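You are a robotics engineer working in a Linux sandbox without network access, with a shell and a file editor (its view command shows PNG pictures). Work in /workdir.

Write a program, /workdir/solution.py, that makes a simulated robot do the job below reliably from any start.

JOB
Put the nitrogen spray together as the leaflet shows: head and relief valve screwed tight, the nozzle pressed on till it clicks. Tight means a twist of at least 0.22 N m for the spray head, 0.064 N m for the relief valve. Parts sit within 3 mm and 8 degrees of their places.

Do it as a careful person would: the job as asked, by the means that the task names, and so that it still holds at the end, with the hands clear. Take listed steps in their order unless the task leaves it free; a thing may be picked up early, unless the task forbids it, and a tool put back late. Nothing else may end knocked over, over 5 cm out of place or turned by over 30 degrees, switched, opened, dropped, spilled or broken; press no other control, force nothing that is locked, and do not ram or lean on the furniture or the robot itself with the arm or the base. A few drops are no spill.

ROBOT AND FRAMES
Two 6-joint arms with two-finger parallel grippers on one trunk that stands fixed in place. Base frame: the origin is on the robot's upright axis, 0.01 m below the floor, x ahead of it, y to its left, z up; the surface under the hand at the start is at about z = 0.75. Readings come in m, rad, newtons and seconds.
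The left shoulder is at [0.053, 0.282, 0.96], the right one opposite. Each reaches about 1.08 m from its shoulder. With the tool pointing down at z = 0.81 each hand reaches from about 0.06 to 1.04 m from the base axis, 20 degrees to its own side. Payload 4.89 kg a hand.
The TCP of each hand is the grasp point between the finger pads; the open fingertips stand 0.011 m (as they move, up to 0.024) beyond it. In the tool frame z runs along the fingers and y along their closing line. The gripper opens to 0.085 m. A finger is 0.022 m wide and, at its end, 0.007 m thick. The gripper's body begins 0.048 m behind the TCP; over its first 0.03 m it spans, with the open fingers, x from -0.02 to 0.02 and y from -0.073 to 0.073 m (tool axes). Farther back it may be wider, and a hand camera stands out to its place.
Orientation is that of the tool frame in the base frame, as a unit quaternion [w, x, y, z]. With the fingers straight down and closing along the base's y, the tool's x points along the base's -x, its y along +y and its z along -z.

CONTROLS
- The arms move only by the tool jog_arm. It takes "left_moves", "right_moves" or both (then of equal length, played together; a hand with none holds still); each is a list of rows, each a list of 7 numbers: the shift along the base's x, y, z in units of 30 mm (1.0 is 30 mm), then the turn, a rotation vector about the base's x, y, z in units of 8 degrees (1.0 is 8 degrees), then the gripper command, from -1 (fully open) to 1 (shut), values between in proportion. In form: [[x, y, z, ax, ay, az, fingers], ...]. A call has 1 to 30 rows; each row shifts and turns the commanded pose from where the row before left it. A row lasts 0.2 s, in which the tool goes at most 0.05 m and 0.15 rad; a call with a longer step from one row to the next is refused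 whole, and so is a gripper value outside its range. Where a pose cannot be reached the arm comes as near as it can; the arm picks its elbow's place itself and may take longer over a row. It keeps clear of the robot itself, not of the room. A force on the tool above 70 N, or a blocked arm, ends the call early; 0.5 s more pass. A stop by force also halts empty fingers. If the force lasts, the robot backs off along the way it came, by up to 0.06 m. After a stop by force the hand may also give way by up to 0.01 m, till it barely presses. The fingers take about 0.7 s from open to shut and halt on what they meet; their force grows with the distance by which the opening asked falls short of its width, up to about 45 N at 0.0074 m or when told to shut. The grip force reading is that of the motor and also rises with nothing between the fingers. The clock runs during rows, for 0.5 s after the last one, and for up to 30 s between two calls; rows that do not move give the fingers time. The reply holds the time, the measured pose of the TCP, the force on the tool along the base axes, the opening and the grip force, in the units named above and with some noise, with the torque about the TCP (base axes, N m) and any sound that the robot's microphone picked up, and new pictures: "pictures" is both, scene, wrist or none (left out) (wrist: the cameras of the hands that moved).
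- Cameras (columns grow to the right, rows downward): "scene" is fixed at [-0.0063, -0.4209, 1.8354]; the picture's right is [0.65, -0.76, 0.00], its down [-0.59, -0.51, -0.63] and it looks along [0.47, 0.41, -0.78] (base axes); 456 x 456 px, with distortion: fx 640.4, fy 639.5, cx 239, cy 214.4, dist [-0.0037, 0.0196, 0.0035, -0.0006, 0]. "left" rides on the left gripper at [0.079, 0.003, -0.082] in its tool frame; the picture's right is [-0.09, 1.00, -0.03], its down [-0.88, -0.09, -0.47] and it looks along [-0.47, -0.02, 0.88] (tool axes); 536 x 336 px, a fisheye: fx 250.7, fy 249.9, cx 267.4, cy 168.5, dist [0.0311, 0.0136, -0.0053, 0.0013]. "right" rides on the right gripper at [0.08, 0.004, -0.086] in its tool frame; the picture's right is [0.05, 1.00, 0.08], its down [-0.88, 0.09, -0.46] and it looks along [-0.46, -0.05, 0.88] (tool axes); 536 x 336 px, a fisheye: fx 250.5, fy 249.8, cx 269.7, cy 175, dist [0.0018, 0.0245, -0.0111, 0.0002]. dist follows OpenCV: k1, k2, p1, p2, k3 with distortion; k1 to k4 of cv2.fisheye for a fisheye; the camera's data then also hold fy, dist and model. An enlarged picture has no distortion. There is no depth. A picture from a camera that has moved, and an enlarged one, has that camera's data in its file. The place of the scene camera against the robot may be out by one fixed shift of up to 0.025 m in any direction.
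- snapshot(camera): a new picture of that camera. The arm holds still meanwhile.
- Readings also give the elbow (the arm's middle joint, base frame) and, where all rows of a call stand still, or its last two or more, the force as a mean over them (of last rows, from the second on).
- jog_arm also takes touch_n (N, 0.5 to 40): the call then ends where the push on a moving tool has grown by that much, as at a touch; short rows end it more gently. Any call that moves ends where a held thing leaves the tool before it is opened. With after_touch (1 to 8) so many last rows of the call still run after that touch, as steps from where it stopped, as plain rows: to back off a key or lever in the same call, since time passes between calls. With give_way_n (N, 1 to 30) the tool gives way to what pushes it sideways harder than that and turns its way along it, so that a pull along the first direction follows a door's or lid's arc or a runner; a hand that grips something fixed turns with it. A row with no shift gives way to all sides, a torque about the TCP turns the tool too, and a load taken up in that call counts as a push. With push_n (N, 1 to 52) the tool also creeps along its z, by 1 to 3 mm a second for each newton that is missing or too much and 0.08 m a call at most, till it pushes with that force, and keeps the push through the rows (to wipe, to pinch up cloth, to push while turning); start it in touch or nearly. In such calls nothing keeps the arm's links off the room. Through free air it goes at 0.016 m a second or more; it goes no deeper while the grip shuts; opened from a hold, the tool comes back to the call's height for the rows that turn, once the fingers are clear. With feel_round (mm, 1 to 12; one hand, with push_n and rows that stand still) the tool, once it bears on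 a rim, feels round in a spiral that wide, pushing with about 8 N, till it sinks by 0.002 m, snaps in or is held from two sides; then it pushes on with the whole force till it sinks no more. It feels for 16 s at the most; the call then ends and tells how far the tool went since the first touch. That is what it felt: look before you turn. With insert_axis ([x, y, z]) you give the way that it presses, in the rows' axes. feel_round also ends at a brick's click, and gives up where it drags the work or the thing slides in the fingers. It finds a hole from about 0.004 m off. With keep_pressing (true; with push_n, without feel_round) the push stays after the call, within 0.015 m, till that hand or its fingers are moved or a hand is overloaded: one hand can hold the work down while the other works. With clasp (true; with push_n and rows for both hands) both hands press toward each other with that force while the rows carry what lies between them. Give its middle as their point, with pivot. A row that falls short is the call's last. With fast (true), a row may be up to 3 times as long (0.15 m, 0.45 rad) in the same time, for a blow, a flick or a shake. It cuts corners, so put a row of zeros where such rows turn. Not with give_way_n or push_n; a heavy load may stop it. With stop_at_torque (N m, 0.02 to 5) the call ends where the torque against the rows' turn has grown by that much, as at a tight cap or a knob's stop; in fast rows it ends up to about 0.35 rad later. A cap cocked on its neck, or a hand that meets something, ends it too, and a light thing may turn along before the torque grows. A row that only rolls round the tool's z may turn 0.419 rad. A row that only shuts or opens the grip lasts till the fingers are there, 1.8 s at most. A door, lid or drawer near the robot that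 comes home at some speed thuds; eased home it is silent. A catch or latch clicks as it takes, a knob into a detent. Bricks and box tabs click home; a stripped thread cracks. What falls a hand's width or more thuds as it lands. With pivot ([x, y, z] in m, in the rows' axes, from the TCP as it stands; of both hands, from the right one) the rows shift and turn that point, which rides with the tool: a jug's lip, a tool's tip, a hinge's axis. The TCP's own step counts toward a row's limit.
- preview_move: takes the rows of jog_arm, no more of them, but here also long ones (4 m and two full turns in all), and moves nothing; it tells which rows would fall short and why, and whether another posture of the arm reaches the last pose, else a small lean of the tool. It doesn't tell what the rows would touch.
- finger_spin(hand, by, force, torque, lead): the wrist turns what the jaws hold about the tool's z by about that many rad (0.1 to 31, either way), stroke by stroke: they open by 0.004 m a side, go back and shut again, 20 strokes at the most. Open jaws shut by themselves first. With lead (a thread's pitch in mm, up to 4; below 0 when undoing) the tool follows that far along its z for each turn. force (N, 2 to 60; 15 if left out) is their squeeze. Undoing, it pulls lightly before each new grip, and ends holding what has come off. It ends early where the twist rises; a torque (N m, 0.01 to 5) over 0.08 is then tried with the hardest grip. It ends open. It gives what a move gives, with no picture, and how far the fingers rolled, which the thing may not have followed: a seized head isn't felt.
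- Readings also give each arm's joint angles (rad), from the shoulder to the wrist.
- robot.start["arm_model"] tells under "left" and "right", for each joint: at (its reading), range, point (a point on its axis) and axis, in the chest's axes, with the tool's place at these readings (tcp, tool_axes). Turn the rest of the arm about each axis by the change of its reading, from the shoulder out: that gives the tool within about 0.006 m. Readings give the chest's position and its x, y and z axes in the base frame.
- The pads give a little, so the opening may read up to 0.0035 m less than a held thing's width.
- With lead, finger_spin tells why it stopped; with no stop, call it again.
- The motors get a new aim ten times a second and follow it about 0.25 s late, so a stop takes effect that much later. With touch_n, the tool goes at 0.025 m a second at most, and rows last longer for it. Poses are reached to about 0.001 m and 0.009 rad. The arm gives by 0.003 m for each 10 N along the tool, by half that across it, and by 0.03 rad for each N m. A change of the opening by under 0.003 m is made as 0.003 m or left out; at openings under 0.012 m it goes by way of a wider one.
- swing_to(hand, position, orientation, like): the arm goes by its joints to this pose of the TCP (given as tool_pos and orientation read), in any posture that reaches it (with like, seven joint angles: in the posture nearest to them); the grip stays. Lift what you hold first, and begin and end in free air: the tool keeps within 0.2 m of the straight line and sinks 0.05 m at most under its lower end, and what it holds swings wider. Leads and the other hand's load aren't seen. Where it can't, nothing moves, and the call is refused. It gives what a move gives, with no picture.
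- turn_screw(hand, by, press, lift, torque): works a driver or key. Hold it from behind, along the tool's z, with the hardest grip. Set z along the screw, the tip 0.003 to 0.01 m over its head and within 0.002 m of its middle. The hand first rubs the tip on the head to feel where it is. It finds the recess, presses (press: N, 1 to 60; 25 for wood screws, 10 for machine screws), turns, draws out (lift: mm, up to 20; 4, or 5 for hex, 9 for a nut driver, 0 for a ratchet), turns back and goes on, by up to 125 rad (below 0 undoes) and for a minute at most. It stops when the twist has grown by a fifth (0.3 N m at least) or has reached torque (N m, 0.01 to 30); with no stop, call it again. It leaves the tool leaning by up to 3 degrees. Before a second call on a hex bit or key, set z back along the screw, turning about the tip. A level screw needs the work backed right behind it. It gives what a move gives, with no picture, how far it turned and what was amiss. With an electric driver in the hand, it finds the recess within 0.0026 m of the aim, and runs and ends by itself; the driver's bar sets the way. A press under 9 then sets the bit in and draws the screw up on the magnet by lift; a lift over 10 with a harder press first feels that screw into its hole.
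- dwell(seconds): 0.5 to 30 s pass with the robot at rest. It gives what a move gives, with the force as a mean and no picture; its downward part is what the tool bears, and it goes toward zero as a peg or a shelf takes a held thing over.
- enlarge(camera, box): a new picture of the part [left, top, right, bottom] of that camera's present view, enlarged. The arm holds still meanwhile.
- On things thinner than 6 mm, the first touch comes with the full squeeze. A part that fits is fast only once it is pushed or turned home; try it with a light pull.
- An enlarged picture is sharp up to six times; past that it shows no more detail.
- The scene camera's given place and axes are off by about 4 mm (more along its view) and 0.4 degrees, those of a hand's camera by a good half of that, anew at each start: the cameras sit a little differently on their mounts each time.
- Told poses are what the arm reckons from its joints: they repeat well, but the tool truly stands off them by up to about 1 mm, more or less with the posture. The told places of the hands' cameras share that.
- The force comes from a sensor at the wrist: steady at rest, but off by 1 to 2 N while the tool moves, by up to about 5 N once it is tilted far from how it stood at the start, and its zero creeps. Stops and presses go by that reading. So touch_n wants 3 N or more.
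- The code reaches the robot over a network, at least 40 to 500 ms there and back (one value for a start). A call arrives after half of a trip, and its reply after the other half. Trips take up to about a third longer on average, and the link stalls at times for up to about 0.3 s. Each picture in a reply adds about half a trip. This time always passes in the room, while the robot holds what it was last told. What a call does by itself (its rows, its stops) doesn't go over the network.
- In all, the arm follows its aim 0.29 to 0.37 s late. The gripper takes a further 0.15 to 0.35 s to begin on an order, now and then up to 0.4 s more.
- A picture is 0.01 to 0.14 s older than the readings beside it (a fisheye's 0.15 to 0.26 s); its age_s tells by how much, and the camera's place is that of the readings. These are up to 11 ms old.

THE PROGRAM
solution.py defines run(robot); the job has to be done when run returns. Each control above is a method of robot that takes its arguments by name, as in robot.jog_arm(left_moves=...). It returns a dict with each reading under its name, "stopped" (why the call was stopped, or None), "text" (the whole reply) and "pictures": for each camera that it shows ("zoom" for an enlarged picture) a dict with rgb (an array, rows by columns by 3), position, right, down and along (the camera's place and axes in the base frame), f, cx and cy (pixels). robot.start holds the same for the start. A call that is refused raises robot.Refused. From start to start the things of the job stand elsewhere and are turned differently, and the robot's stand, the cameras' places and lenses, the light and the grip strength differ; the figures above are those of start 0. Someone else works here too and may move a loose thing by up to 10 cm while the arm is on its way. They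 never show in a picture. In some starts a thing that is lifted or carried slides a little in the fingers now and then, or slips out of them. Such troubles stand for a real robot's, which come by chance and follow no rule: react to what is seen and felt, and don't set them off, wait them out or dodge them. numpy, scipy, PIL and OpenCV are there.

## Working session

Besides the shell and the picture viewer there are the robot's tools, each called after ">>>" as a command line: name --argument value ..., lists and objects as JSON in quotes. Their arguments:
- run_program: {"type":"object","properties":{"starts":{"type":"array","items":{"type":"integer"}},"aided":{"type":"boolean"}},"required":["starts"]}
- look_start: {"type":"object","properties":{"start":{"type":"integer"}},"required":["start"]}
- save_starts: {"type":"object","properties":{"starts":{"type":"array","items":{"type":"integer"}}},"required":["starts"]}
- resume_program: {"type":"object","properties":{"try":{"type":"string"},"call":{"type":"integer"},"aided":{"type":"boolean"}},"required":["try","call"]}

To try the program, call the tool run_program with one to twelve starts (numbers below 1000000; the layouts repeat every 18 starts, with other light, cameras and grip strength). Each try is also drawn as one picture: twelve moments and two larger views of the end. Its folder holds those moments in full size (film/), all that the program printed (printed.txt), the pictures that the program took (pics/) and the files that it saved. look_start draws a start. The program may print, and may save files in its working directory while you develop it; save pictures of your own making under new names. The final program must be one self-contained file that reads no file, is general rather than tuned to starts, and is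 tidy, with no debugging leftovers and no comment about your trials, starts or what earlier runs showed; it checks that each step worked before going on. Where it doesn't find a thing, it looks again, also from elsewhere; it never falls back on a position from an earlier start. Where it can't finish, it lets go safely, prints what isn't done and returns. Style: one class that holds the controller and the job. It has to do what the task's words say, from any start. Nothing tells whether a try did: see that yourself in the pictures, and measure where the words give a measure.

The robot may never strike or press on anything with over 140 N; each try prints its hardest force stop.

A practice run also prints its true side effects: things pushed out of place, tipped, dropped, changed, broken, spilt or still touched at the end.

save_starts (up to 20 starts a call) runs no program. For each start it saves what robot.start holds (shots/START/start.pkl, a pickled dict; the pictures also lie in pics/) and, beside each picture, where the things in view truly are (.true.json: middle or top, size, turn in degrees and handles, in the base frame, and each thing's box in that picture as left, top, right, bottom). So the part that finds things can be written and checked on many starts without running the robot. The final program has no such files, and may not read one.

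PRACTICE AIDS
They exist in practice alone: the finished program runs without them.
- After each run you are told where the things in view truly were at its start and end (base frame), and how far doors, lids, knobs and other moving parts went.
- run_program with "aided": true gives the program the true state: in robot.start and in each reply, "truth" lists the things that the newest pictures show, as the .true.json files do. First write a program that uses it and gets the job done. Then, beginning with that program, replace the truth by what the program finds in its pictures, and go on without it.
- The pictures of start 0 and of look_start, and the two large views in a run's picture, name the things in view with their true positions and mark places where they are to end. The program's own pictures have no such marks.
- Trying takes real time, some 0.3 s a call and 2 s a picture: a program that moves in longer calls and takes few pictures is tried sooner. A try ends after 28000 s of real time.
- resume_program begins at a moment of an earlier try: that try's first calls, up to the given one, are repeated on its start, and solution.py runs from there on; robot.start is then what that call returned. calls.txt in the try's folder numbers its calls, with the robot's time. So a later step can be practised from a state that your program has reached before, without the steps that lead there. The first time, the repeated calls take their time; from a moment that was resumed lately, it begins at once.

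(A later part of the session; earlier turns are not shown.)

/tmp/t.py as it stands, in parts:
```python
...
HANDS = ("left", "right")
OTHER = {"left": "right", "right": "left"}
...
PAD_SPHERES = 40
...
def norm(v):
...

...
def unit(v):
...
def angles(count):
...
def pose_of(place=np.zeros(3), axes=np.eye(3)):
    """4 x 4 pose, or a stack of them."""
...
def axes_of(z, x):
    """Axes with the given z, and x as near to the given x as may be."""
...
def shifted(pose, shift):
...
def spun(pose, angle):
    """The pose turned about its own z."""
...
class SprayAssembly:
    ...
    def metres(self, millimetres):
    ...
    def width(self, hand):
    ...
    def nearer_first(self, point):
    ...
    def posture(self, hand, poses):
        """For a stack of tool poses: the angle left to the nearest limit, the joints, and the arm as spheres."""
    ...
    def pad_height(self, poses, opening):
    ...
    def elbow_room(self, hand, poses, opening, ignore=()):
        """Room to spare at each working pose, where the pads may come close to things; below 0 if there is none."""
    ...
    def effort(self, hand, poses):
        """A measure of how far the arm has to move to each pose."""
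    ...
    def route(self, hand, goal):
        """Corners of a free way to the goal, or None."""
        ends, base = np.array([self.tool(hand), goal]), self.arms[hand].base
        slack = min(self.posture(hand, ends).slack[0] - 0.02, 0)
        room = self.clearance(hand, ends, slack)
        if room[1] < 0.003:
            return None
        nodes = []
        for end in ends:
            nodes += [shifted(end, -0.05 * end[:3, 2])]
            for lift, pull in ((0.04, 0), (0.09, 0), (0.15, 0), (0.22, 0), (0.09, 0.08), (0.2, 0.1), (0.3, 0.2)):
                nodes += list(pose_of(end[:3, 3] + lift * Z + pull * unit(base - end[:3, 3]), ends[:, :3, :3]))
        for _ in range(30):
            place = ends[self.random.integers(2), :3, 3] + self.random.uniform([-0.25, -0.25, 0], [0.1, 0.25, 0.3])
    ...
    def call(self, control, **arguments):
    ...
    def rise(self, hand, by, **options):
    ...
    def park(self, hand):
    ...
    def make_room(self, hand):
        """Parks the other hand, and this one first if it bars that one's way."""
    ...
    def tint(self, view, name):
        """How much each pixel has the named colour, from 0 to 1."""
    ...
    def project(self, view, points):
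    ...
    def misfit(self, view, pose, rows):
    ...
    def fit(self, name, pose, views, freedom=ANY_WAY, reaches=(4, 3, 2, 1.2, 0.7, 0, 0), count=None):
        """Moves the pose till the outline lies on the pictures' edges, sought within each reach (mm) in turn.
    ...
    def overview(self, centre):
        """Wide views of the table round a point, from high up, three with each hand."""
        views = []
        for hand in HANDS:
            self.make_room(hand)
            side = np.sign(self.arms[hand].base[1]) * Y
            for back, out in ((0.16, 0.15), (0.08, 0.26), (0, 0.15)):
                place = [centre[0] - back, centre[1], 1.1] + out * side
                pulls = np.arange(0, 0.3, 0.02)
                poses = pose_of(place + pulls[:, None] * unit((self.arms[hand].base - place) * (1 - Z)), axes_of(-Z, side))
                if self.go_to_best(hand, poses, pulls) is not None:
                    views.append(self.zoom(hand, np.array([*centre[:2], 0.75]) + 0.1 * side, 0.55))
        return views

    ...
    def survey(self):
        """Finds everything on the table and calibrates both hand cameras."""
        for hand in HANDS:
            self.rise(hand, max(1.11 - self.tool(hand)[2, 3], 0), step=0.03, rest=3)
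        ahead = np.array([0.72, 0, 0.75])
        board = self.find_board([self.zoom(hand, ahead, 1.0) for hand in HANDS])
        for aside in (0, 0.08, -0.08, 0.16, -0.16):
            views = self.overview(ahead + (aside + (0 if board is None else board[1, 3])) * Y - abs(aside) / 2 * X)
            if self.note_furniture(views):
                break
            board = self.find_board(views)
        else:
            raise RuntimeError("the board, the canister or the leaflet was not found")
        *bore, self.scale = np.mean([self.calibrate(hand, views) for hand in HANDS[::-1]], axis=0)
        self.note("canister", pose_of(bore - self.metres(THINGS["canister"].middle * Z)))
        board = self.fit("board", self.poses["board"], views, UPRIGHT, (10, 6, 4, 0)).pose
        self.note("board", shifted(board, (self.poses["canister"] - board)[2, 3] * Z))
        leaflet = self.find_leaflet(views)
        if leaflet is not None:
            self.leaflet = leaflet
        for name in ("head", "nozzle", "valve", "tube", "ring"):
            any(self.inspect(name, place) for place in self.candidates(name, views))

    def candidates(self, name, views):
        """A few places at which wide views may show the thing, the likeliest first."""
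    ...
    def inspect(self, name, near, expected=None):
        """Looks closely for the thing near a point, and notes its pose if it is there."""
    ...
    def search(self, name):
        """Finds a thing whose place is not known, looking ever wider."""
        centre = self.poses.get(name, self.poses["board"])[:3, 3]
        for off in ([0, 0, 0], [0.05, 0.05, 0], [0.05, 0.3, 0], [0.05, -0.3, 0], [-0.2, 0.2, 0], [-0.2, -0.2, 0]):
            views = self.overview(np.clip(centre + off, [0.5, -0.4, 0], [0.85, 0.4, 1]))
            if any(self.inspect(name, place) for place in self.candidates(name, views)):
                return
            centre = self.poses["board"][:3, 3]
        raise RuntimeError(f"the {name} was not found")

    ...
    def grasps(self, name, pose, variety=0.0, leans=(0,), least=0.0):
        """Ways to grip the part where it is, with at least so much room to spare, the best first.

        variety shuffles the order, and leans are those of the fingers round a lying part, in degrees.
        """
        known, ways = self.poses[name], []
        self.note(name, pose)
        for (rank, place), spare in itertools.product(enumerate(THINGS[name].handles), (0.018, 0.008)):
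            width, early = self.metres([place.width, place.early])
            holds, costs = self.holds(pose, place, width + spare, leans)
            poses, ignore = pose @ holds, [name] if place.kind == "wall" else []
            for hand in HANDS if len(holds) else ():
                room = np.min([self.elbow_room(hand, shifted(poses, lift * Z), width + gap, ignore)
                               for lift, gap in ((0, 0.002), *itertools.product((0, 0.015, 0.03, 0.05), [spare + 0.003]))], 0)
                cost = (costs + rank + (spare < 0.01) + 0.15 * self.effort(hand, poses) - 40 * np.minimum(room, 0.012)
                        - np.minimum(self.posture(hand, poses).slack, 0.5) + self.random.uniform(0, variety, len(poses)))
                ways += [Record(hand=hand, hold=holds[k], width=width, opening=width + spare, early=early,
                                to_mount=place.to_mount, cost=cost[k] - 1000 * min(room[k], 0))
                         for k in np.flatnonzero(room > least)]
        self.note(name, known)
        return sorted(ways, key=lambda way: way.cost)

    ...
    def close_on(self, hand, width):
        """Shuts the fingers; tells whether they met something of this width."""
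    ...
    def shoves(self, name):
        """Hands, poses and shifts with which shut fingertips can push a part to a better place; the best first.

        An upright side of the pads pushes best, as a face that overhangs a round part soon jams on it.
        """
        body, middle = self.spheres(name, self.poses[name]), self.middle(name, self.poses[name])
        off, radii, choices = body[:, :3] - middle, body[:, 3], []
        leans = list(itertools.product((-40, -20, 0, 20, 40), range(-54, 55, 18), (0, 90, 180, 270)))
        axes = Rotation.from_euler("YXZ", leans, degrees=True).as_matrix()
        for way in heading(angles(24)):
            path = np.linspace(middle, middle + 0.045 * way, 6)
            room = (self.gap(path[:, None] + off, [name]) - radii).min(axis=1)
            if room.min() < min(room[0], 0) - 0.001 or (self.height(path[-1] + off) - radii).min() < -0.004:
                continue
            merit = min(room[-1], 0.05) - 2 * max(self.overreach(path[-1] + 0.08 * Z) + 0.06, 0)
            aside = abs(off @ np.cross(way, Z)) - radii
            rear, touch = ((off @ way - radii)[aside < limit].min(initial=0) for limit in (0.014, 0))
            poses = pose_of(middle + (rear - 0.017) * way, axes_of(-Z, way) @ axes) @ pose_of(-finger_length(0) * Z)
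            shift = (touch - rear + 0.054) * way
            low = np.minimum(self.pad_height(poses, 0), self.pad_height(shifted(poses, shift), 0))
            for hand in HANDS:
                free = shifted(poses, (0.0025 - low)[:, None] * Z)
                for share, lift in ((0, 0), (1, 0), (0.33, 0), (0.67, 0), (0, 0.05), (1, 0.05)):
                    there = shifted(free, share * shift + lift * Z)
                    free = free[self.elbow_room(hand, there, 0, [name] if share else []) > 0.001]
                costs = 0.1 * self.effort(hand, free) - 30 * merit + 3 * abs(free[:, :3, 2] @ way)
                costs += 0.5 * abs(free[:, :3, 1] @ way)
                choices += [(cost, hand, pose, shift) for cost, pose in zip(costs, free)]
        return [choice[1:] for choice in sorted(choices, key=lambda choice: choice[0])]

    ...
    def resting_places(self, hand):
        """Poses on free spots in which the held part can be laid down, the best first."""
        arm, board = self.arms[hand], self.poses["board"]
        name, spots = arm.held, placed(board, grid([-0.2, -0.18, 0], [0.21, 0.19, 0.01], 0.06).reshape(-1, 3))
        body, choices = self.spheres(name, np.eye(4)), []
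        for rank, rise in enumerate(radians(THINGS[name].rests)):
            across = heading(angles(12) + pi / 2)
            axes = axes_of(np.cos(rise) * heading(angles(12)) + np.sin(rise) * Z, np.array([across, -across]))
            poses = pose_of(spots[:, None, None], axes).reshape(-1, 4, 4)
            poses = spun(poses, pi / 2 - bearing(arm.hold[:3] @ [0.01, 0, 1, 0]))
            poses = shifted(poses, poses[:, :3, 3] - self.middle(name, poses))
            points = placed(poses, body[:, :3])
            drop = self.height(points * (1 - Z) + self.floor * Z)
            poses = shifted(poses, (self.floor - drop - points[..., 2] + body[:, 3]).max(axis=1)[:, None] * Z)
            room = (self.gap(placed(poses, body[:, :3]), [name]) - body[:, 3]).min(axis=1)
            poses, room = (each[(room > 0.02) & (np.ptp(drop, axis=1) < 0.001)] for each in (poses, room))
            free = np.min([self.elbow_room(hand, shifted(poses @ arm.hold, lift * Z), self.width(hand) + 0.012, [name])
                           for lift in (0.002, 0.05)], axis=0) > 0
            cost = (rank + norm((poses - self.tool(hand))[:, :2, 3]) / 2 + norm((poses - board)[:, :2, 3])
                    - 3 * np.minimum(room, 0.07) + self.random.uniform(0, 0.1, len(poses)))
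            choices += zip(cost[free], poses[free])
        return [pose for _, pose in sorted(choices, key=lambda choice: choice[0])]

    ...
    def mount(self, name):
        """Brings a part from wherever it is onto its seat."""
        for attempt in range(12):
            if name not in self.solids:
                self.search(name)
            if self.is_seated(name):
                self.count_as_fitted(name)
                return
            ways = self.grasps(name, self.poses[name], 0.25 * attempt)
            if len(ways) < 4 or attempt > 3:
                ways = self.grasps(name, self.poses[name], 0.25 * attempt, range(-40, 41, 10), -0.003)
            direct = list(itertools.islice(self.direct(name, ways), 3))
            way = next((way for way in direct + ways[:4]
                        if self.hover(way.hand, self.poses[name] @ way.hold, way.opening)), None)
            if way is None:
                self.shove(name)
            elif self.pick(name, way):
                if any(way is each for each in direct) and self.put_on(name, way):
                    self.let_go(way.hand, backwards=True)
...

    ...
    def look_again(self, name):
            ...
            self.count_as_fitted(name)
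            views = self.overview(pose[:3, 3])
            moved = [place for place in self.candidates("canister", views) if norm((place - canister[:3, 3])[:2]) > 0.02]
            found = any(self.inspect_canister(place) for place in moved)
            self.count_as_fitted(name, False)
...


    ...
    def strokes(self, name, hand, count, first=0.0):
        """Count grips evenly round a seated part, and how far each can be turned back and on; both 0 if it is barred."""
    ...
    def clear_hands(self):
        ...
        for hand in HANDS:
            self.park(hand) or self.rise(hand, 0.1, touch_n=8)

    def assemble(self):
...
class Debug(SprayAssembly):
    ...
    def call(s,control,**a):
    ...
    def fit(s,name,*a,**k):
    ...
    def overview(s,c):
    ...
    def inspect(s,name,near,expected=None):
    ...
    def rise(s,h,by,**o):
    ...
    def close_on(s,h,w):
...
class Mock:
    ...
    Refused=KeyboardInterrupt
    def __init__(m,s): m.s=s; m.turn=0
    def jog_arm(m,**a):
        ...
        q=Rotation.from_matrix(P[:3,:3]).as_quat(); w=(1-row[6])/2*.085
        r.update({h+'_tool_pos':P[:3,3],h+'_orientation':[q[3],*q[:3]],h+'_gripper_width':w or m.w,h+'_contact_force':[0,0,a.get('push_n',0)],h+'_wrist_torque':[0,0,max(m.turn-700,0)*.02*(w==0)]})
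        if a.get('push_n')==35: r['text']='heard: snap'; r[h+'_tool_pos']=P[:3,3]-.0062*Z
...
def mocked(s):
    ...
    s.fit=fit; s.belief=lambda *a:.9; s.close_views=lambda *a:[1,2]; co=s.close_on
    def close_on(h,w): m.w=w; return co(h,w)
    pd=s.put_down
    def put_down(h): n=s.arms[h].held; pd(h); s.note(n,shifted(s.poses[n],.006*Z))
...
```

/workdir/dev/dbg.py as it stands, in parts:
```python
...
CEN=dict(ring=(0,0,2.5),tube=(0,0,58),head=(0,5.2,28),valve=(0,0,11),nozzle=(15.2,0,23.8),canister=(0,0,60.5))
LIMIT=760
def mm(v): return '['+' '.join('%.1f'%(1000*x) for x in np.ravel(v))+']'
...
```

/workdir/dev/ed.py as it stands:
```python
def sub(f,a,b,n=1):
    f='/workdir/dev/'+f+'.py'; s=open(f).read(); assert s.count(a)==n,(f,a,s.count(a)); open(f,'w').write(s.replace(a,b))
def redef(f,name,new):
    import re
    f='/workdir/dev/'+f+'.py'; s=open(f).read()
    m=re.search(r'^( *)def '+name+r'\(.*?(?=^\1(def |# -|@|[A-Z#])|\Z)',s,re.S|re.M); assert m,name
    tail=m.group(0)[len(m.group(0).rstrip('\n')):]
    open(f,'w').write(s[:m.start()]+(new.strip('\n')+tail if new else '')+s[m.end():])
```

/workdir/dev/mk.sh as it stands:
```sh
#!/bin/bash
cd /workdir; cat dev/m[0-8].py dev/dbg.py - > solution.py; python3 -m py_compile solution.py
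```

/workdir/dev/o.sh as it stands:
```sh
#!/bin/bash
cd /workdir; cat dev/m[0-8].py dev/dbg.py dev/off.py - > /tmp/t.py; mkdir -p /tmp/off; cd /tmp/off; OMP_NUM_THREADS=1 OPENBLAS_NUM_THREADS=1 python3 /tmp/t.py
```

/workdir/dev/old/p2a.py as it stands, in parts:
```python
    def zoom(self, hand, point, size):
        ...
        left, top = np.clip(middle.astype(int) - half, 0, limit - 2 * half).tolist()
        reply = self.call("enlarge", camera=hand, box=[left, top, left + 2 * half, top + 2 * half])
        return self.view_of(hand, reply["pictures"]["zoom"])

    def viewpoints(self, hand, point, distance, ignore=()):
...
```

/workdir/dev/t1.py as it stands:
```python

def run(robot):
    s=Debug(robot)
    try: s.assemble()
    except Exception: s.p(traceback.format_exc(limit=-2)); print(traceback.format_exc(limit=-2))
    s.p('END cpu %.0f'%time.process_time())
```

```bash
cd /workdir/dev; python3 - <<'E'
from ed import *
sub('m4','''            way = next((way for way in direct + ways[:4]
                        if self.hover''','''            ways = ways[:4] if attempt % 4 < 3 else []
            way = next((way for way in direct + ways
                        if self.hover''')
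sub('m4','''            free = np.min([self.elbow_room(hand, shifted(poses @ arm.hold, lift * Z), self.width(hand) + 0.012, [name])
                           for lift in (0.002, 0.05)], axis=0) > 0
''','''            fall = np.clip(-self.pad_height(poses @ arm.hold, opening), 0, 0.005)
            poses = shifted(poses, fall[:, None] * Z)
            free = np.min([self.elbow_room(hand, shifted(poses @ arm.hold, lift * Z), opening, [name])
                           for lift in (0.002, 0.05)], axis=0) > 0
''')
sub('m4','''        arm, board = self.arms[hand], self.poses["board"]
''','''        arm, board, opening = self.arms[hand], self.poses["board"], self.width(hand) + 0.012
''')
sub('m4','''                    - 3 * np.minimum(room, 0.07) + self''','''                    + 100 * fall - 3 * np.minimum(room, 0.07) + self''')
sub('off','''r.update({h+'_tool_pos':P[:3,3],''','''m.w=m.w if w==0 and (s.arms[h].held or m.closing or s.reading[h+'_gripper_width']==m.w) else (m.w if w else 1e-4)
        r.update({h+'_tool_pos':P[:3,3],''')
sub('off','''def close_on(h,w): m.w=w; return co(h,w)''','''def close_on(h,w):
        m.w=w; m.closing=True; r=co(h,w); m.closing=False; return r''')
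sub('off','m.s=s; m.turn=0','m.s=s; m.turn=0; m.closing=False; m.w=0')
E
cat m[0-9].py | awk 'length>120{print length": "$0}'; time (cat mc.py; echo "mc([231,230,263,379,386,394,516])") | ./o.sh
```

```text
125:         pad, gap, height = np.arange(len(radii)) < PAD_SPHERES, self.gap(points, ignore) - radii, self.height(points) - radii
121:         picture = self.call("enlarge", camera=hand, box=[left, top, left + 2 * half, top + 2 * half])["pictures"]["zoom"]
122:         cells = cells[sum(ndimage.map_coordinates(self.tint(view, tint), self.project(view, cells).T[::-1], order=0) > 0.5
122:                 pull = np.column_stack([self.misfit(view, shifted(pose, 1e-5 * e), rows) - errors[-1] for e in (X, Y, Z)])
123:                        for along in [(rod - centre) @ way] for tip in (along.min(), *along.max() - self.metres([89, 116]))]
123:             fits = [self.fit(name, pose, views, freedom, (4, 2, 1)) for body in guesses for pose in spun(body, angles(30))]
123:                 poses = pose_of(place + pulls[:, None] * unit((self.arms[hand].base - place) * (1 - Z)), axes_of(-Z, side))
126:                                for lift, gap in ((0, 0.002), *itertools.product((0, 0.015, 0.03, 0.05), [spare + 0.003]))], 0)
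121:                         - np.minimum(self.posture(hand, poses).slack, 0.5) + self.random.uniform(0, variety, len(poses)))
123:         cost = 0.5 * self.effort(helper, poses) + 3 * cramped + 3 * (sights @ own) ** 2 + 4 * norm(poses[:, :3, 3] - point)
122:             slides = itertools.product((-0.005, 0, 0.005), (-0.005, 0, 0.005), (-0.24, -0.16, -0.08, 0, 0.08, 0.16, 0.24))
121:             moved = [place for place in self.candidates("canister", views) if norm((place - canister[:3, 3])[:2]) > 0.02]
121:         """Count grips evenly round a seated part, and how far each can be turned back and on; both 0 if it is barred."""
122:         room = np.min([self.elbow_room(hand, shifted(poses[order], lift * Z), opening, [name]) for lift in (0, 0.045)], 0)
126:         hand = max(self.nearer_first(self.poses[name][:3, 3]), key=lambda hand: min(self.strokes(name, hand, 72)[2].max(), 5))
379 the valve could not be set on its seat at [-66.7 1.5] g36 o-223 can [0.63 0.02] 0 12 30 11
386 the valve could not be set on its seat at [-75.6 0.6] g32 o-204 can [0.65 0.04] 0 12 19 10
516 the nozzle could not be set on its seat at [-6.5 -129.0] g48 o-21 can [ 0.78 -0.02] 1 0 0 10
7 runs 3 failed 3 shoved [3 1 2 1]
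real	0m28.876s
user	0m49.486s
sys	0m0.569s
```

```bash
cd /workdir/dev; (cat mc.py; echo "job(379,True)") | ./o.sh | cut -c1-150 | sed -n '/DONE head/,$p' | grep -v 'shove to'| head -16
```

```text
DONE head
  shove valve from h=2.5 z=[-0.59  0.28 -0.76]
 True m 0.90 alt 0.00 at [0.672 0.134 0.749] ax [-0.26 -0.97  0.  ] err [153.6 87.
no route left [0.6712 0.1157 0.8201] [0.0035 0.0028]
no route right [0.6712 0.1157 0.8201] [0.1606 0.0028]
no route left [0.6712 0.1157 0.82  ] [0.1606 0.0027]
no route left [0.6712 0.1157 0.8201] [0.1606 0.0028]
no route right [0.6712 0.1157 0.8201] [0.1606 0.0028]
no route left [0.6712 0.1157 0.82  ] [0.1606 0.0027]
no route right [0.6712 0.1157 0.82  ] [0.1606 0.0027]
  shove valve from h=2.5 z=[ 0.59 -0.   -0.81]
 True m 0.90 alt 0.00 at [0.672 0.096 0.749] ax [-0.26 -0.97  0.  ] err [153.6 49.
  shove valve from h=2.5 z=[ 0.59 -0.28 -0.76]
 True m 0.90 alt 0.00 at [0.672 0.134 0.749] ax [-0.26 -0.97  0.  ] err [153.6 87.
no route left [0.6712 0.1157 0.8201] [0.004  0.0028]
no route right [0.6712 0.1157 0.8201] [0.1606 0.0028]
```

```bash
cd /workdir/dev; python3 - <<'E'
from ed import *
sub('m1','if room[1] < 0.003:','if room[1] < 0.002:')
sub('m4','''            aside = abs(off @ np.cross(way, Z)) - radii
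''','''            merit += 0.003 * min(len(self.grasps(name, shifted(self.poses[name], 0.038 * way))), 10)
            aside = abs(off @ np.cross(way, Z)) - radii
''')
# tidy
sub('m1','''        pad, gap, height = np.arange(len(radii)) < PAD_SPHERES, self.gap(points, ignore) - radii, self.height(points) - radii
''','''        pad = np.arange(len(radii)) < PAD_SPHERES
        gap, height = self.gap(points, ignore) - radii, self.height(points) - radii
''')
sub('m2','''        picture = self.call("enlarge", camera=hand, box=[left, top, left + 2 * half, top + 2 * half])["pictures"]["zoom"]
''','''        reply = self.call("enlarge", camera=hand, box=[left, top, left + 2 * half, top + 2 * half])
        picture = reply["pictures"]["zoom"]
''')
sub('m2','''        cells = cells[sum(ndimage.map_coordinates(self.tint(view, tint), self.project(view, cells).T[::-1], order=0) > 0.5
                          for view in views) >= 2]
''','''        hits = sum(ndimage.map_coordinates(self.tint(view, tint), self.project(view, cells).T[::-1], order=0) > 0.5
                   for view in views)
        cells = cells[hits >= 2]
''')
sub('m2','''                pull = np.column_stack([self.misfit(view, shifted(pose, 1e-5 * e), rows) - errors[-1] for e in (X, Y, Z)])
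''','''                pull = np.column_stack([self.misfit(view, shifted(pose, 1e-5 * axis), rows) - errors[-1]
                                        for axis in (X, Y, Z)])
''')
sub('m2','''                       for along in [(rod - centre) @ way] for tip in (along.min(), *along.max() - self.metres([89, 116]))]
''','''                       for along in [(rod - centre) @ way]
                       for tip in (along.min(), *along.max() - self.metres([89, 116]))]
''')
sub('m2','''            fits = [self.fit(name, pose, views, freedom, (4, 2, 1)) for body in guesses for pose in spun(body, angles(30))]
''','''            fits = [self.fit(name, pose, views, freedom, (4, 2, 1))
                    for body in guesses for pose in spun(body, angles(30))]
''')
sub('m3','''                pulls = np.arange(0, 0.3, 0.02)
                poses = pose_of(place + pulls[:, None] * unit((self.arms[hand].base - place) * (1 - Z)), axes_of(-Z, side))
''','''                pulls, homeward = np.arange(0, 0.3, 0.02), unit((self.arms[hand].base - place) * (1 - Z))
                poses = pose_of(place + pulls[:, None] * homeward, axes_of(-Z, side))
''')
sub('m4','''            for hand in HANDS if len(holds) else ():
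                room = np.min([self.elbow_room(hand, shifted(poses, lift * Z), width + gap, ignore)
                               for lift, gap in ((0, 0.002), *itertools.product((0, 0.015, 0.03, 0.05), [spare + 0.003]))], 0)
                cost = (costs + rank + (spare < 0.01) + 0.15 * self.effort(hand, poses) - 40 * np.minimum(room, 0.012)
                        - np.minimum(self.posture(hand, poses).slack, 0.5) + self.random.uniform(0, variety, len(poses)))
''','''            stages = [(0, 0.002)] + [(lift, spare + 0.003) for lift in (0, 0.015, 0.03, 0.05)]
            for hand in HANDS if len(holds) else ():
                room = np.min([self.elbow_room(hand, shifted(poses, lift * Z), width + gap, ignore)
                               for lift, gap in stages], axis=0)
                cost = (costs + rank + (spare < 0.01) + self.random.uniform(0, variety, len(poses))
                        + 0.15 * self.effort(hand, poses) - 40 * np.minimum(room, 0.012)
                        - np.minimum(self.posture(hand, poses).slack, 0.5))
''')
sub('m4','''        cost = 0.5 * self.effort(helper, poses) + 3 * cramped + 3 * (sights @ own) ** 2 + 4 * norm(poses[:, :3, 3] - point)
''','''        cost = (0.5 * self.effort(helper, poses) + 3 * cramped + 3 * (sights @ own) ** 2
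                + 4 * norm(poses[:, :3, 3] - point))
''')
sub('m4','''            slides = itertools.product((-0.005, 0, 0.005), (-0.005, 0, 0.005), (-0.24, -0.16, -0.08, 0, 0.08, 0.16, 0.24))
''','''            slides = itertools.product((-0.005, 0, 0.005), (-0.005, 0, 0.005), np.linspace(-0.24, 0.24, 7))
''')
sub('m4','''            views = self.overview(pose[:3, 3])
            moved = [place for place in self.candidates("canister", views) if norm((place - canister[:3, 3])[:2]) > 0.02]
''','''            places = self.candidates("canister", self.overview(pose[:3, 3]))
            moved = [place for place in places if norm((place - canister[:3, 3])[:2]) > 0.02]
''')
sub('m5','''"""Count grips evenly round a seated part, and how far each can be turned back and on; both 0 if it is barred."""''','''"""So many grips evenly round a seated part, and how far each can be turned back and on: 0 if barred."""''')
sub('m5','''        room = np.min([self.elbow_room(hand, shifted(poses[order], lift * Z), opening, [name]) for lift in (0, 0.045)], 0)
''','''        room = np.min([self.elbow_room(hand, shifted(poses[order], lift * Z), opening, [name])
                       for lift in (0, 0.045)], axis=0)
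''')
sub('m5','''        hand = max(self.nearer_first(self.poses[name][:3, 3]), key=lambda hand: min(self.strokes(name, hand, 72)[2].max(), 5))
''','''        hand = max(self.nearer_first(self.poses[name][:3, 3]),
                   key=lambda hand: min(self.strokes(name, hand, 72)[2].max(), 5))
''')
sub('m5','''            self.park(hand) or self.rise(hand, 0.1, touch_n=8)
''','''            self.make_room(hand)
            if not self.park(OTHER[hand]):
                self.rise(OTHER[hand], 0.1, touch_n=8)
''')
sub('m3','''            any(self.inspect(name, place) for place in self.candidates(name, views))

''','''            self.spot(name, views)

    def spot(self, name, views):
        """Looks closely wherever wide views may show the thing; tells whether it was found."""
        return any(self.inspect(name, place) for place in self.candidates(name, views))

''')
sub('m3','''            views = self.overview(np.clip(centre + off, [0.5, -0.4, 0], [0.85, 0.4, 1]))
            if any(self.inspect(name, place) for place in self.candidates(name, views)):
''','''            if self.spot(name, self.overview(np.clip(centre + off, [0.5, -0.4, 0], [0.85, 0.4, 1]))):
''')
E
cat m[0-9].py | awk 'length>120{print length": "$0}'; time (cat mc.py; echo "mc([231,230,263,379,386,394]+list(range(30)))") | ./o.sh
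```

```text
36 runs 0 failed 4 shoved [14 12  6  4]
real	1m15.676s
user	2m25.362s
sys	0m1.837s
```

```bash
cd /workdir/dev; ./mk.sh < t1.py; sed -i 's/^LIMIT=760/LIMIT=1100/' ../solution.py
```

```text
(no output)
```

>>> run_program --starts '[36,37,38,39,40,41,42,43,44,45,46,47]'

```text
start 36: the program ran to its end; ended at 425 s after 177 calls; force stops 0; side effects: none; picture: runs/042_start36/film.png
truly, at the start (base frame, m): sealing ring middle [0.613, 0.172, 0.768], turned -94.0 degrees; dip tube middle [0.736, 0.024, 0.765], turned -65.0 degrees; spray head middle [0.711, -0.143, 0.785], turned 67.0 degrees; relief valve middle [0.562, -0.084, 0.766], turned -128.0 degrees; spray nozzle middle [0.539, -0.177, 0.762], turned -11.0 degrees; blue lead middle [0.59, -0.515, 0.753]; spray canister middle [0.61, 0.028, 0.818], turned -95.0 degrees; red lead middle [0.518, -0.483, 0.753]; blue plug middle [0.674, -0.594, 0.756], turned 82.0 degrees; nitrogen spray board middle [0.649, 0.025, 0.804], turned -95.0 degrees; red plug middle [0.535, -0.591, 0.756], turned 163.0 degrees; red plug middle [0.491, -0.588, 0.756], turned 154.0 degrees; blue plug middle [0.555, -0.633, 0.756], turned 8.0 degrees; nitrogen spray leaflet middle [0.908, 0.057, 0.876], turned -97.0 degrees
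truly, at the end (base frame, m): sealing ring middle [0.611, 0.029, 0.874], turned -107.0 degrees; dip tube middle [0.737, 0.023, 0.765], turned -65.0 degrees; spray head middle [0.711, -0.143, 0.785], turned 67.0 degrees; relief valve middle [0.56, -0.083, 0.766], turned 153.0 degrees; spray nozzle middle [0.539, -0.177, 0.762], turned -11.0 degrees; red plug middle [0.535, -0.591, 0.756], turned 163.0 degrees; red plug middle [0.491, -0.588, 0.756], turned 154.0 degrees; blue lead middle [0.59, -0.515, 0.753]; yellow plug middle [0.554, 0.649, 0.756], turned 34.0 degrees; blue plug middle [0.555, -0.633, 0.756], turned 8.0 degrees; yellow lead middle [0.64, 0.584, 0.756]; red lead middle [0.518, -0.483, 0.753]; black lead middle [0.679, 0.562, 0.753]; blue plug middle [0.674, -0.594, 0.756], turned 82.0 degrees; yellow plug middle [0.592, 0.701, 0.756], turned 30.0 degrees; black plug middle [0.652, 0.672, 0.756], turned 179.0 degrees
Stopped: the ring could not be set on its seat. Not done: ring, tube, head, valve, nozzle.

start 37: the program ran to its end; ended at 950 s after 388 calls; force stops 0; side effects: none; picture: runs/042_start37/film.png
truly, at the start (base frame, m): sealing ring middle [0.61, 0.147, 0.751], turned -96.0 degrees; dip tube middle [0.711, 0.182, 0.75], turned -170.0 degrees; spray head middle [0.738, -0.026, 0.767], turned -54.0 degrees; relief valve middle [0.516, 0.036, 0.742], turned 8.0 degrees; spray nozzle middle [0.661, -0.179, 0.745], turned 153.0 degrees; spray canister middle [0.624, 0.007, 0.798], turned -87.0 degrees; black lead middle [0.644, 0.521, 0.736]; yellow lead middle [0.563, 0.567, 0.736]; blue lead middle [0.681, -0.508, 0.736]; nitrogen spray board middle [0.662, 0.009, 0.785], turned -87.0 degrees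; nitrogen spray leaflet middle [0.915, -0.002, 0.862], turned -79.0 degrees; black plug middle [0.63, 0.618, 0.74], turned 145.0 degrees
truly, at the end (base frame, m): sealing ring middle [0.629, 0.005, 0.842], turned -112.0 degrees; dip tube middle [0.629, 0.006, 0.817], turned -30.0 degrees; spray head middle [0.631, 0.01, 0.871], turned -16.0 degrees; relief valve middle [0.613, 0.01, 0.899], turned 29.0 degrees; spray nozzle middle [0.661, -0.004, 0.91], turned -16.0 degrees; yellow lead middle [0.563, 0.567, 0.736]; red plug middle [0.565, -0.629, 0.74], turned 164.0 degrees; yellow plug middle [0.468, 0.626, 0.74], turned 49.0 degrees; black plug middle [0.63, 0.618, 0.74], turned 145.0 degrees; red lead middle [0.466, -0.607, 0.736]; black lead middle [0.644, 0.521, 0.736]; red plug middle [0.56, -0.67, 0.74], turned 125.0 degrees; black plug middle [0.649, 0.629, 0.74], turned 47.0 degrees; blue plug middle [0.664, -0.614, 0.74], turned 44.0 degrees; yellow plug middle [0.534, 0.689, 0.74], turned 16.0 degrees; blue lead middle [0.681, -0.508, 0.736]
The ring is in place.
The tube is in place.
The head is in place.
The valve is in place.
The nozzle is in place.

start 38: the program ran to its end; ended at 1079 s after 494 calls; force stops 0; side effects: none; picture: runs/042_start38/film.png
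truly, at the start (base frame, m): sealing ring middle [0.76, -0.053, 0.764], turned 87.0 degrees; dip tube middle [0.591, -0.068, 0.759], turned 57.0 degrees; spray head middle [0.632, 0.172, 0.78], turned 5.0 degrees; relief valve middle [0.783, 0.358, 0.755], turned -14.0 degrees; spray nozzle middle [0.844, 0.189, 0.751], turned -120.0 degrees; nitrogen spray leaflet middle [0.448, 0.04, 0.87], turned 87.0 degrees; blue lead middle [0.588, 0.58, 0.75]; spray canister middle [0.74, 0.083, 0.811], turned 92.0 degrees; red lead middle [0.767, 0.602, 0.75]; blue plug middle [0.692, 0.644, 0.753], turned 142.0 degrees
truly, at the end (base frame, m): sealing ring middle [0.744, 0.082, 0.855], turned 85.0 degrees; dip tube middle [0.744, 0.083, 0.83], turned 157.0 degrees; spray head middle [0.742, 0.087, 0.883], turned 19.0 degrees; relief valve middle [0.728, 0.077, 0.91], turned -57.0 degrees; spray nozzle middle [0.773, 0.093, 0.922], turned 20.0 degrees; blue lead middle [0.588, 0.58, 0.75]; blue plug middle [0.601, 0.684, 0.753], turned 132.0 degrees; blue plug middle [0.692, 0.644, 0.753], turned 142.0 degrees; black lead middle [0.704, -0.476, 0.75]; black plug middle [0.745, -0.58, 0.753], turned 8.0 degrees; red lead middle [0.767, 0.602, 0.75]; black plug middle [0.783, -0.541, 0.753], turned 7.0 degrees; red plug middle [0.74, 0.707, 0.753], turned -35.0 degrees; yellow lead middle [0.787, -0.467, 0.75]
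The ring is in place.
The tube is in place.
The head is in place.
The valve is in place.
The nozzle is in place.

start 39: the program ran to its end; ended at 1068 s after 441 calls; force stops 0; side effects: none; picture: runs/042_start39/film.png
truly, at the start (base frame, m): sealing ring middle [0.799, -0.15, 0.761], turned -81.0 degrees; dip tube middle [0.666, -0.051, 0.756], turned 89.0 degrees; spray head middle [0.724, 0.184, 0.778], turned -153.0 degrees; relief valve middle [0.816, 0.156, 0.759], turned 38.0 degrees; spray nozzle middle [0.812, 0.207, 0.755], turned -130.0 degrees; nitrogen spray leaflet middle [0.477, -0.071, 0.874], turned 94.0 degrees; spray canister middle [0.783, -0.005, 0.811], turned 94.0 degrees; nitrogen spray board middle [0.744, -0.007, 0.797], turned 94.0 degrees; black lead middle [0.796, -0.481, 0.746]; blue lead middle [0.724, 0.46, 0.745]
truly, at the end (base frame, m): sealing ring middle [0.786, -0.003, 0.858], turned -78.0 degrees; dip tube middle [0.785, -0.002, 0.831], turned -113.0 degrees; spray head middle [0.789, -0.005, 0.888], turned -123.0 degrees; relief valve middle [0.795, 0.013, 0.917], turned 85.0 degrees; spray nozzle middle [0.767, -0.029, 0.93], turned -125.0 degrees; blue plug middle [0.7, 0.558, 0.749], turned 177.0 degrees; blue plug middle [0.752, 0.573, 0.749], turned -164.0 degrees; blue lead middle [0.724, 0.46, 0.745]; black plug middle [0.772, -0.571, 0.749], turned -8.0 degrees; red plug middle [0.767, 0.619, 0.749], turned -31.0 degrees
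The ring is in place.
The tube is in place.
The head is in place.
The valve is in place.
The nozzle is in place.

start 40: the program ran to its end; ended at 1377 s after 582 calls; force stops 0; side effects: none; picture: runs/042_start40/film.png
truly, at the start (base frame, m): sealing ring middle [0.82, -0.159, 0.755], turned 95.0 degrees; dip tube middle [0.636, 0.037, 0.754], turned 18.0 degrees; spray head middle [0.666, 0.147, 0.771], turned 159.0 degrees; relief valve middle [0.866, 0.072, 0.746], turned 170.0 degrees; spray nozzle middle [0.78, -0.109, 0.749], turned 30.0 degrees; nitrogen spray leaflet middle [0.461, -0.088, 0.87], turned 103.0 degrees; spray canister middle [0.783, -0.028, 0.801], turned 101.0 degrees; nitrogen spray board middle [0.746, -0.036, 0.789], turned 101.0 degrees
truly, at the end (base frame, m): sealing ring middle [0.793, -0.026, 0.845], turned -140.0 degrees; dip tube middle [0.791, -0.026, 0.82], turned 103.0 degrees; spray head middle [0.787, -0.023, 0.873], turned 54.0 degrees; relief valve middle [0.782, -0.039, 0.9], turned 173.0 degrees; spray nozzle middle [1.071, -0.004, 0.742], turned -47.0 degrees; blue plug middle [0.605, 0.525, 0.744], turned -117.0 degrees; blue plug middle [0.64, 0.557, 0.744], turned -31.0 degrees; red plug middle [0.686, 0.587, 0.744], turned -33.0 degrees; blue lead middle [0.667, 0.446, 0.741]; red plug middle [0.729, 0.596, 0.744], turned -37.0 degrees; red lead middle [0.729, 0.488, 0.741]
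The ring is in place.
The tube is in place.
The head is in place.
The valve is in place.
Stopped: the nozzle could not be set on its seat. Not done: nozzle.

start 41: the program ran to its end; ended at 1042 s after 485 calls; force stops 0; side effects: none; picture: runs/042_start41/film.png
truly, at the start (base frame, m): sealing ring middle [0.787, -0.023, 0.76], turned -77.0 degrees; dip tube middle [0.654, 0.0, 0.755], turned -82.0 degrees; spray head middle [0.618, 0.205, 0.776], turned -23.0 degrees; relief valve middle [0.745, 0.205, 0.758], turned -111.0 degrees; spray nozzle middle [0.871, 0.106, 0.746], turned -3.0 degrees; nitrogen spray leaflet middle [0.453, 0.094, 0.872], turned 88.0 degrees; spray canister middle [0.763, 0.116, 0.808], turned 95.0 degrees; nitrogen spray board middle [0.724, 0.113, 0.795], turned 95.0 degrees
truly, at the end (base frame, m): sealing ring middle [0.77, 0.119, 0.853], turned 85.0 degrees; dip tube middle [0.77, 0.119, 0.827], turned 151.0 degrees; spray head middle [0.773, 0.115, 0.882], turned -137.0 degrees; relief valve middle [0.782, 0.13, 0.91], turned 3.0 degrees; spray nozzle middle [0.746, 0.097, 0.923], turned -139.0 degrees; blue lead middle [0.624, 0.615, 0.745]; blue plug middle [0.599, 0.737, 0.749], turned -23.0 degrees; blue plug middle [0.701, 0.695, 0.749], turned 164.0 degrees; black plug middle [0.757, -0.508, 0.749], turned 3.0 degrees; black plug middle [0.784, -0.521, 0.749], turned -11.0 degrees; red lead middle [0.767, 0.636, 0.745]
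The ring is in place.
The tube is in place.
The head is in place.
The valve is in place.
The nozzle is in place.

start 42: the program ran to its end; ended at 972 s after 439 calls; force stops 0; side effects: none; picture: runs/042_start42/film.png
truly, at the start (base frame, m): sealing ring middle [0.649, 0.136, 0.763], turned 104.0 degrees; dip tube middle [0.828, 0.028, 0.758], turned -30.0 degrees; spray head middle [0.768, 0.101, 0.78], turned -56.0 degrees; relief valve middle [0.706, -0.052, 0.762], turned 159.0 degrees; spray nozzle middle [0.615, -0.172, 0.75], turned -141.0 degrees; spray canister middle [0.692, 0.003, 0.81], turned -77.0 degrees; red lead middle [0.764, -0.511, 0.749]; blue lead middle [0.836, -0.513, 0.749]; yellow lead middle [0.472, 0.469, 0.749]; nitrogen spray board middle [0.728, 0.012, 0.797], turned -77.0 degrees; black lead middle [0.624, 0.554, 0.749]
truly, at the end (base frame, m): sealing ring middle [0.698, 0.002, 0.854], turned 90.0 degrees; dip tube middle [0.698, 0.003, 0.829], turned 146.0 degrees; spray head middle [0.701, -0.001, 0.882], turned -144.0 degrees; relief valve middle [0.712, 0.013, 0.91], turned -89.0 degrees; spray nozzle middle [0.673, -0.015, 0.922], turned -145.0 degrees; yellow plug middle [0.491, 0.574, 0.753], turned 13.0 degrees; black plug middle [0.53, 0.606, 0.753], turned -146.0 degrees; black lead middle [0.624, 0.554, 0.749]; black plug middle [0.57, 0.644, 0.753], turned -129.0 degrees; yellow plug middle [0.435, 0.589, 0.753], turned 124.0 degrees; yellow lead middle [0.472, 0.469, 0.749]; red lead middle [0.764, -0.511, 0.749]; red plug middle [0.767, -0.619, 0.753], turned 130.0 degrees
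The ring is in place.
The tube is in place.
The head is in place.
The valve is in place.
The nozzle is in place.

start 43: the program ran to its end; ended at 941 s after 407 calls; force stops 0; side effects: none; picture: runs/042_start43/film.png
truly, at the start (base frame, m): sealing ring middle [0.784, -0.191, 0.751], turned -78.0 degrees; dip tube middle [0.687, -0.105, 0.751], turned -128.0 degrees; spray head middle [0.651, 0.12, 0.769], turned -106.0 degrees; relief valve middle [0.86, -0.029, 0.742], turned 106.0 degrees; spray nozzle middle [0.768, 0.08, 0.745], turned -84.0 degrees; nitrogen spray leaflet middle [0.475, 0.025, 0.866], turned 91.0 degrees
truly, at the end (base frame, m): sealing ring middle [0.776, -0.04, 0.848], turned -81.0 degrees; dip tube middle [0.776, -0.04, 0.822], turned 138.0 degrees; spray head middle [0.772, -0.044, 0.879], turned 135.0 degrees; relief valve middle [0.789, -0.053, 0.908], turned -107.0 degrees; spray nozzle middle [0.753, -0.017, 0.921], turned 135.0 degrees; blue plug middle [0.639, 0.599, 0.74], turned -173.0 degrees; blue lead middle [0.679, 0.502, 0.736]; blue plug middle [0.713, 0.616, 0.74], turned -166.0 degrees; red plug middle [0.748, 0.578, 0.74], turned -35.0 degrees; black plug middle [0.717, -0.687, 0.74], turned -41.0 degrees
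The ring is in place.
The tube is in place.
The head is in place.
The valve is in place.
The nozzle is in place.

start 44: the program ran to its end; ended at 925 s after 440 calls; force stops 0; side effects: none; picture: runs/042_start44/film.png
truly, at the start (base frame, m): sealing ring middle [0.774, 0.039, 0.761], turned -77.0 degrees; dip tube middle [0.64, 0.372, 0.76], turned 115.0 degrees; spray head middle [0.635, 0.303, 0.778], turned 172.0 degrees; relief valve middle [0.731, 0.303, 0.759], turned -123.0 degrees; spray nozzle middle [0.718, 0.248, 0.755], turned 172.0 degrees; nitrogen spray leaflet middle [0.473, 0.092, 0.874], turned 96.0 degrees; blue lead middle [0.592, 0.653, 0.745]; blue plug middle [0.638, 0.749, 0.749], turned -42.0 degrees; blue plug middle [0.588, 0.763, 0.749], turned -172.0 degrees
truly, at the end (base frame, m): sealing ring middle [0.741, 0.18, 0.857], turned -75.0 degrees; dip tube middle [0.741, 0.179, 0.831], turned -9.0 degrees; spray head middle [0.74, 0.174, 0.888], turned 174.0 degrees; relief valve middle [0.758, 0.177, 0.917], turned -68.0 degrees; spray nozzle middle [0.708, 0.182, 0.93], turned 176.0 degrees; blue lead middle [0.592, 0.653, 0.745]; blue plug middle [0.588, 0.763, 0.749], turned -172.0 degrees; blue plug middle [0.638, 0.749, 0.749], turned -42.0 degrees
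The ring is in place.
The tube is in place.
The head is in place.
The valve is in place.
The nozzle is in place.

start 45: the program ran to its end; ended at 994 s after 453 calls; force stops 0; side effects: none; picture: runs/042_start45/film.png
truly, at the start (base frame, m): sealing ring middle [0.658, 0.146, 0.758], turned -50.0 degrees; dip tube middle [0.858, -0.066, 0.753], turned -109.0 degrees; spray head middle [0.77, 0.05, 0.775], turned -16.0 degrees; relief valve middle [0.578, 0.061, 0.749], turned 93.0 degrees; spray nozzle middle [0.693, -0.162, 0.752], turned 81.0 degrees; spray canister middle [0.697, 0.014, 0.806], turned -78.0 degrees; yellow lead middle [0.516, 0.492, 0.744]; black lead middle [0.619, 0.526, 0.743]
truly, at the end (base frame, m): sealing ring middle [0.703, 0.008, 0.85], turned 72.0 degrees; spray head middle [0.708, 0.009, 0.879], turned -76.0 degrees; relief valve middle [0.699, 0.025, 0.907], turned -148.0 degrees; spray nozzle middle [0.711, -0.022, 0.919], turned -78.0 degrees; yellow plug middle [0.526, 0.569, 0.747], turned -175.0 degrees; yellow plug middle [0.516, 0.616, 0.747], turned -15.0 degrees; black plug middle [0.575, 0.622, 0.747], turned 170.0 degrees; yellow lead middle [0.516, 0.492, 0.744]; black lead middle [0.619, 0.526, 0.743]; black plug middle [0.618, 0.632, 0.747], turned 171.0 degrees; red plug middle [0.762, -0.609, 0.747], turned 127.0 degrees; red lead middle [0.761, -0.502, 0.743]
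The ring is in place.
The tube is in place.
The head is in place.
The valve is in place.
The nozzle is in place.

start 46: the program ran to its end; ended at 2937 s after 1101 calls; force stops 1, the hardest at 79 N; side effects: cryo nozzle on the floor; epil blue lead a was pushed out of place; picture: runs/042_start46/film.png
truly, at the start (base frame, m): sealing ring middle [0.81, -0.178, 0.766], turned 97.0 degrees; dip tube middle [0.646, -0.122, 0.762], turned 49.0 degrees; spray head middle [0.667, -0.045, 0.783], turned -161.0 degrees; relief valve middle [0.824, 0.176, 0.764], turned -22.0 degrees; spray nozzle middle [0.876, 0.018, 0.752], turned 176.0 degrees; nitrogen spray leaflet middle [0.485, -0.063, 0.874], turned 94.0 degrees; black lead middle [0.762, -0.541, 0.751]; spray canister middle [0.782, -0.039, 0.814], turned 95.0 degrees
truly, at the end (base frame, m): sealing ring middle [0.79, -0.038, 0.859], turned 6.0 degrees; dip tube middle [0.788, -0.038, 0.834], turned -48.0 degrees; spray head middle [0.792, -0.042, 0.889], turned -140.0 degrees; relief valve middle [0.802, -0.027, 0.917], turned -53.0 degrees; red plug middle [0.749, 0.584, 0.755], turned -40.0 degrees; black plug middle [0.738, -0.656, 0.755], turned -6.0 degrees; black lead middle [0.762, -0.541, 0.751]; red plug middle [0.793, 0.588, 0.755], turned -46.0 degrees; red lead middle [0.781, 0.481, 0.751]
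The ring is in place.
The tube is in place.
The head is in place.
The valve is in place.
Stopped: TEST LIMIT. Not done: nozzle.

start 47: the program ran to its end; ended at 1195 s after 563 calls; force stops 0; side effects: none; picture: runs/042_start47/film.png
truly, at the start (base frame, m): sealing ring middle [0.733, -0.243, 0.751], turned -102.0 degrees; dip tube middle [0.553, -0.11, 0.743], turned 155.0 degrees; spray head middle [0.638, 0.048, 0.769], turned 45.0 degrees; relief valve middle [0.839, 0.032, 0.742], turned 66.0 degrees; spray nozzle middle [0.716, 0.024, 0.745], turned 55.0 degrees; nitrogen spray leaflet middle [0.429, -0.069, 0.864], turned 88.0 degrees; spray canister middle [0.739, -0.097, 0.801], turned 83.0 degrees; nitrogen spray board middle [0.699, -0.092, 0.788], turned 83.0 degrees
truly, at the end (base frame, m): sealing ring middle [0.744, -0.092, 0.848], turned -132.0 degrees; dip tube middle [0.745, -0.092, 0.822], turned 30.0 degrees; spray head middle [0.75, -0.091, 0.878], turned -72.0 degrees; relief valve middle [0.739, -0.076, 0.907], turned 21.0 degrees; spray nozzle middle [0.755, -0.124, 0.92], turned -74.0 degrees; black lead middle [0.56, -0.646, 0.736]; black plug middle [0.67, -0.645, 0.739], turned 62.0 degrees; black plug middle [0.628, -0.737, 0.739], turned -3.0 degrees; blue lead middle [0.752, 0.466, 0.736]; blue plug middle [0.78, 0.569, 0.739], turned 160.0 degrees; yellow lead middle [0.759, -0.646, 0.736]
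The ring is in place.
The tube is in place.
The head is in place.
The valve is in place.
The nozzle is in place.
```

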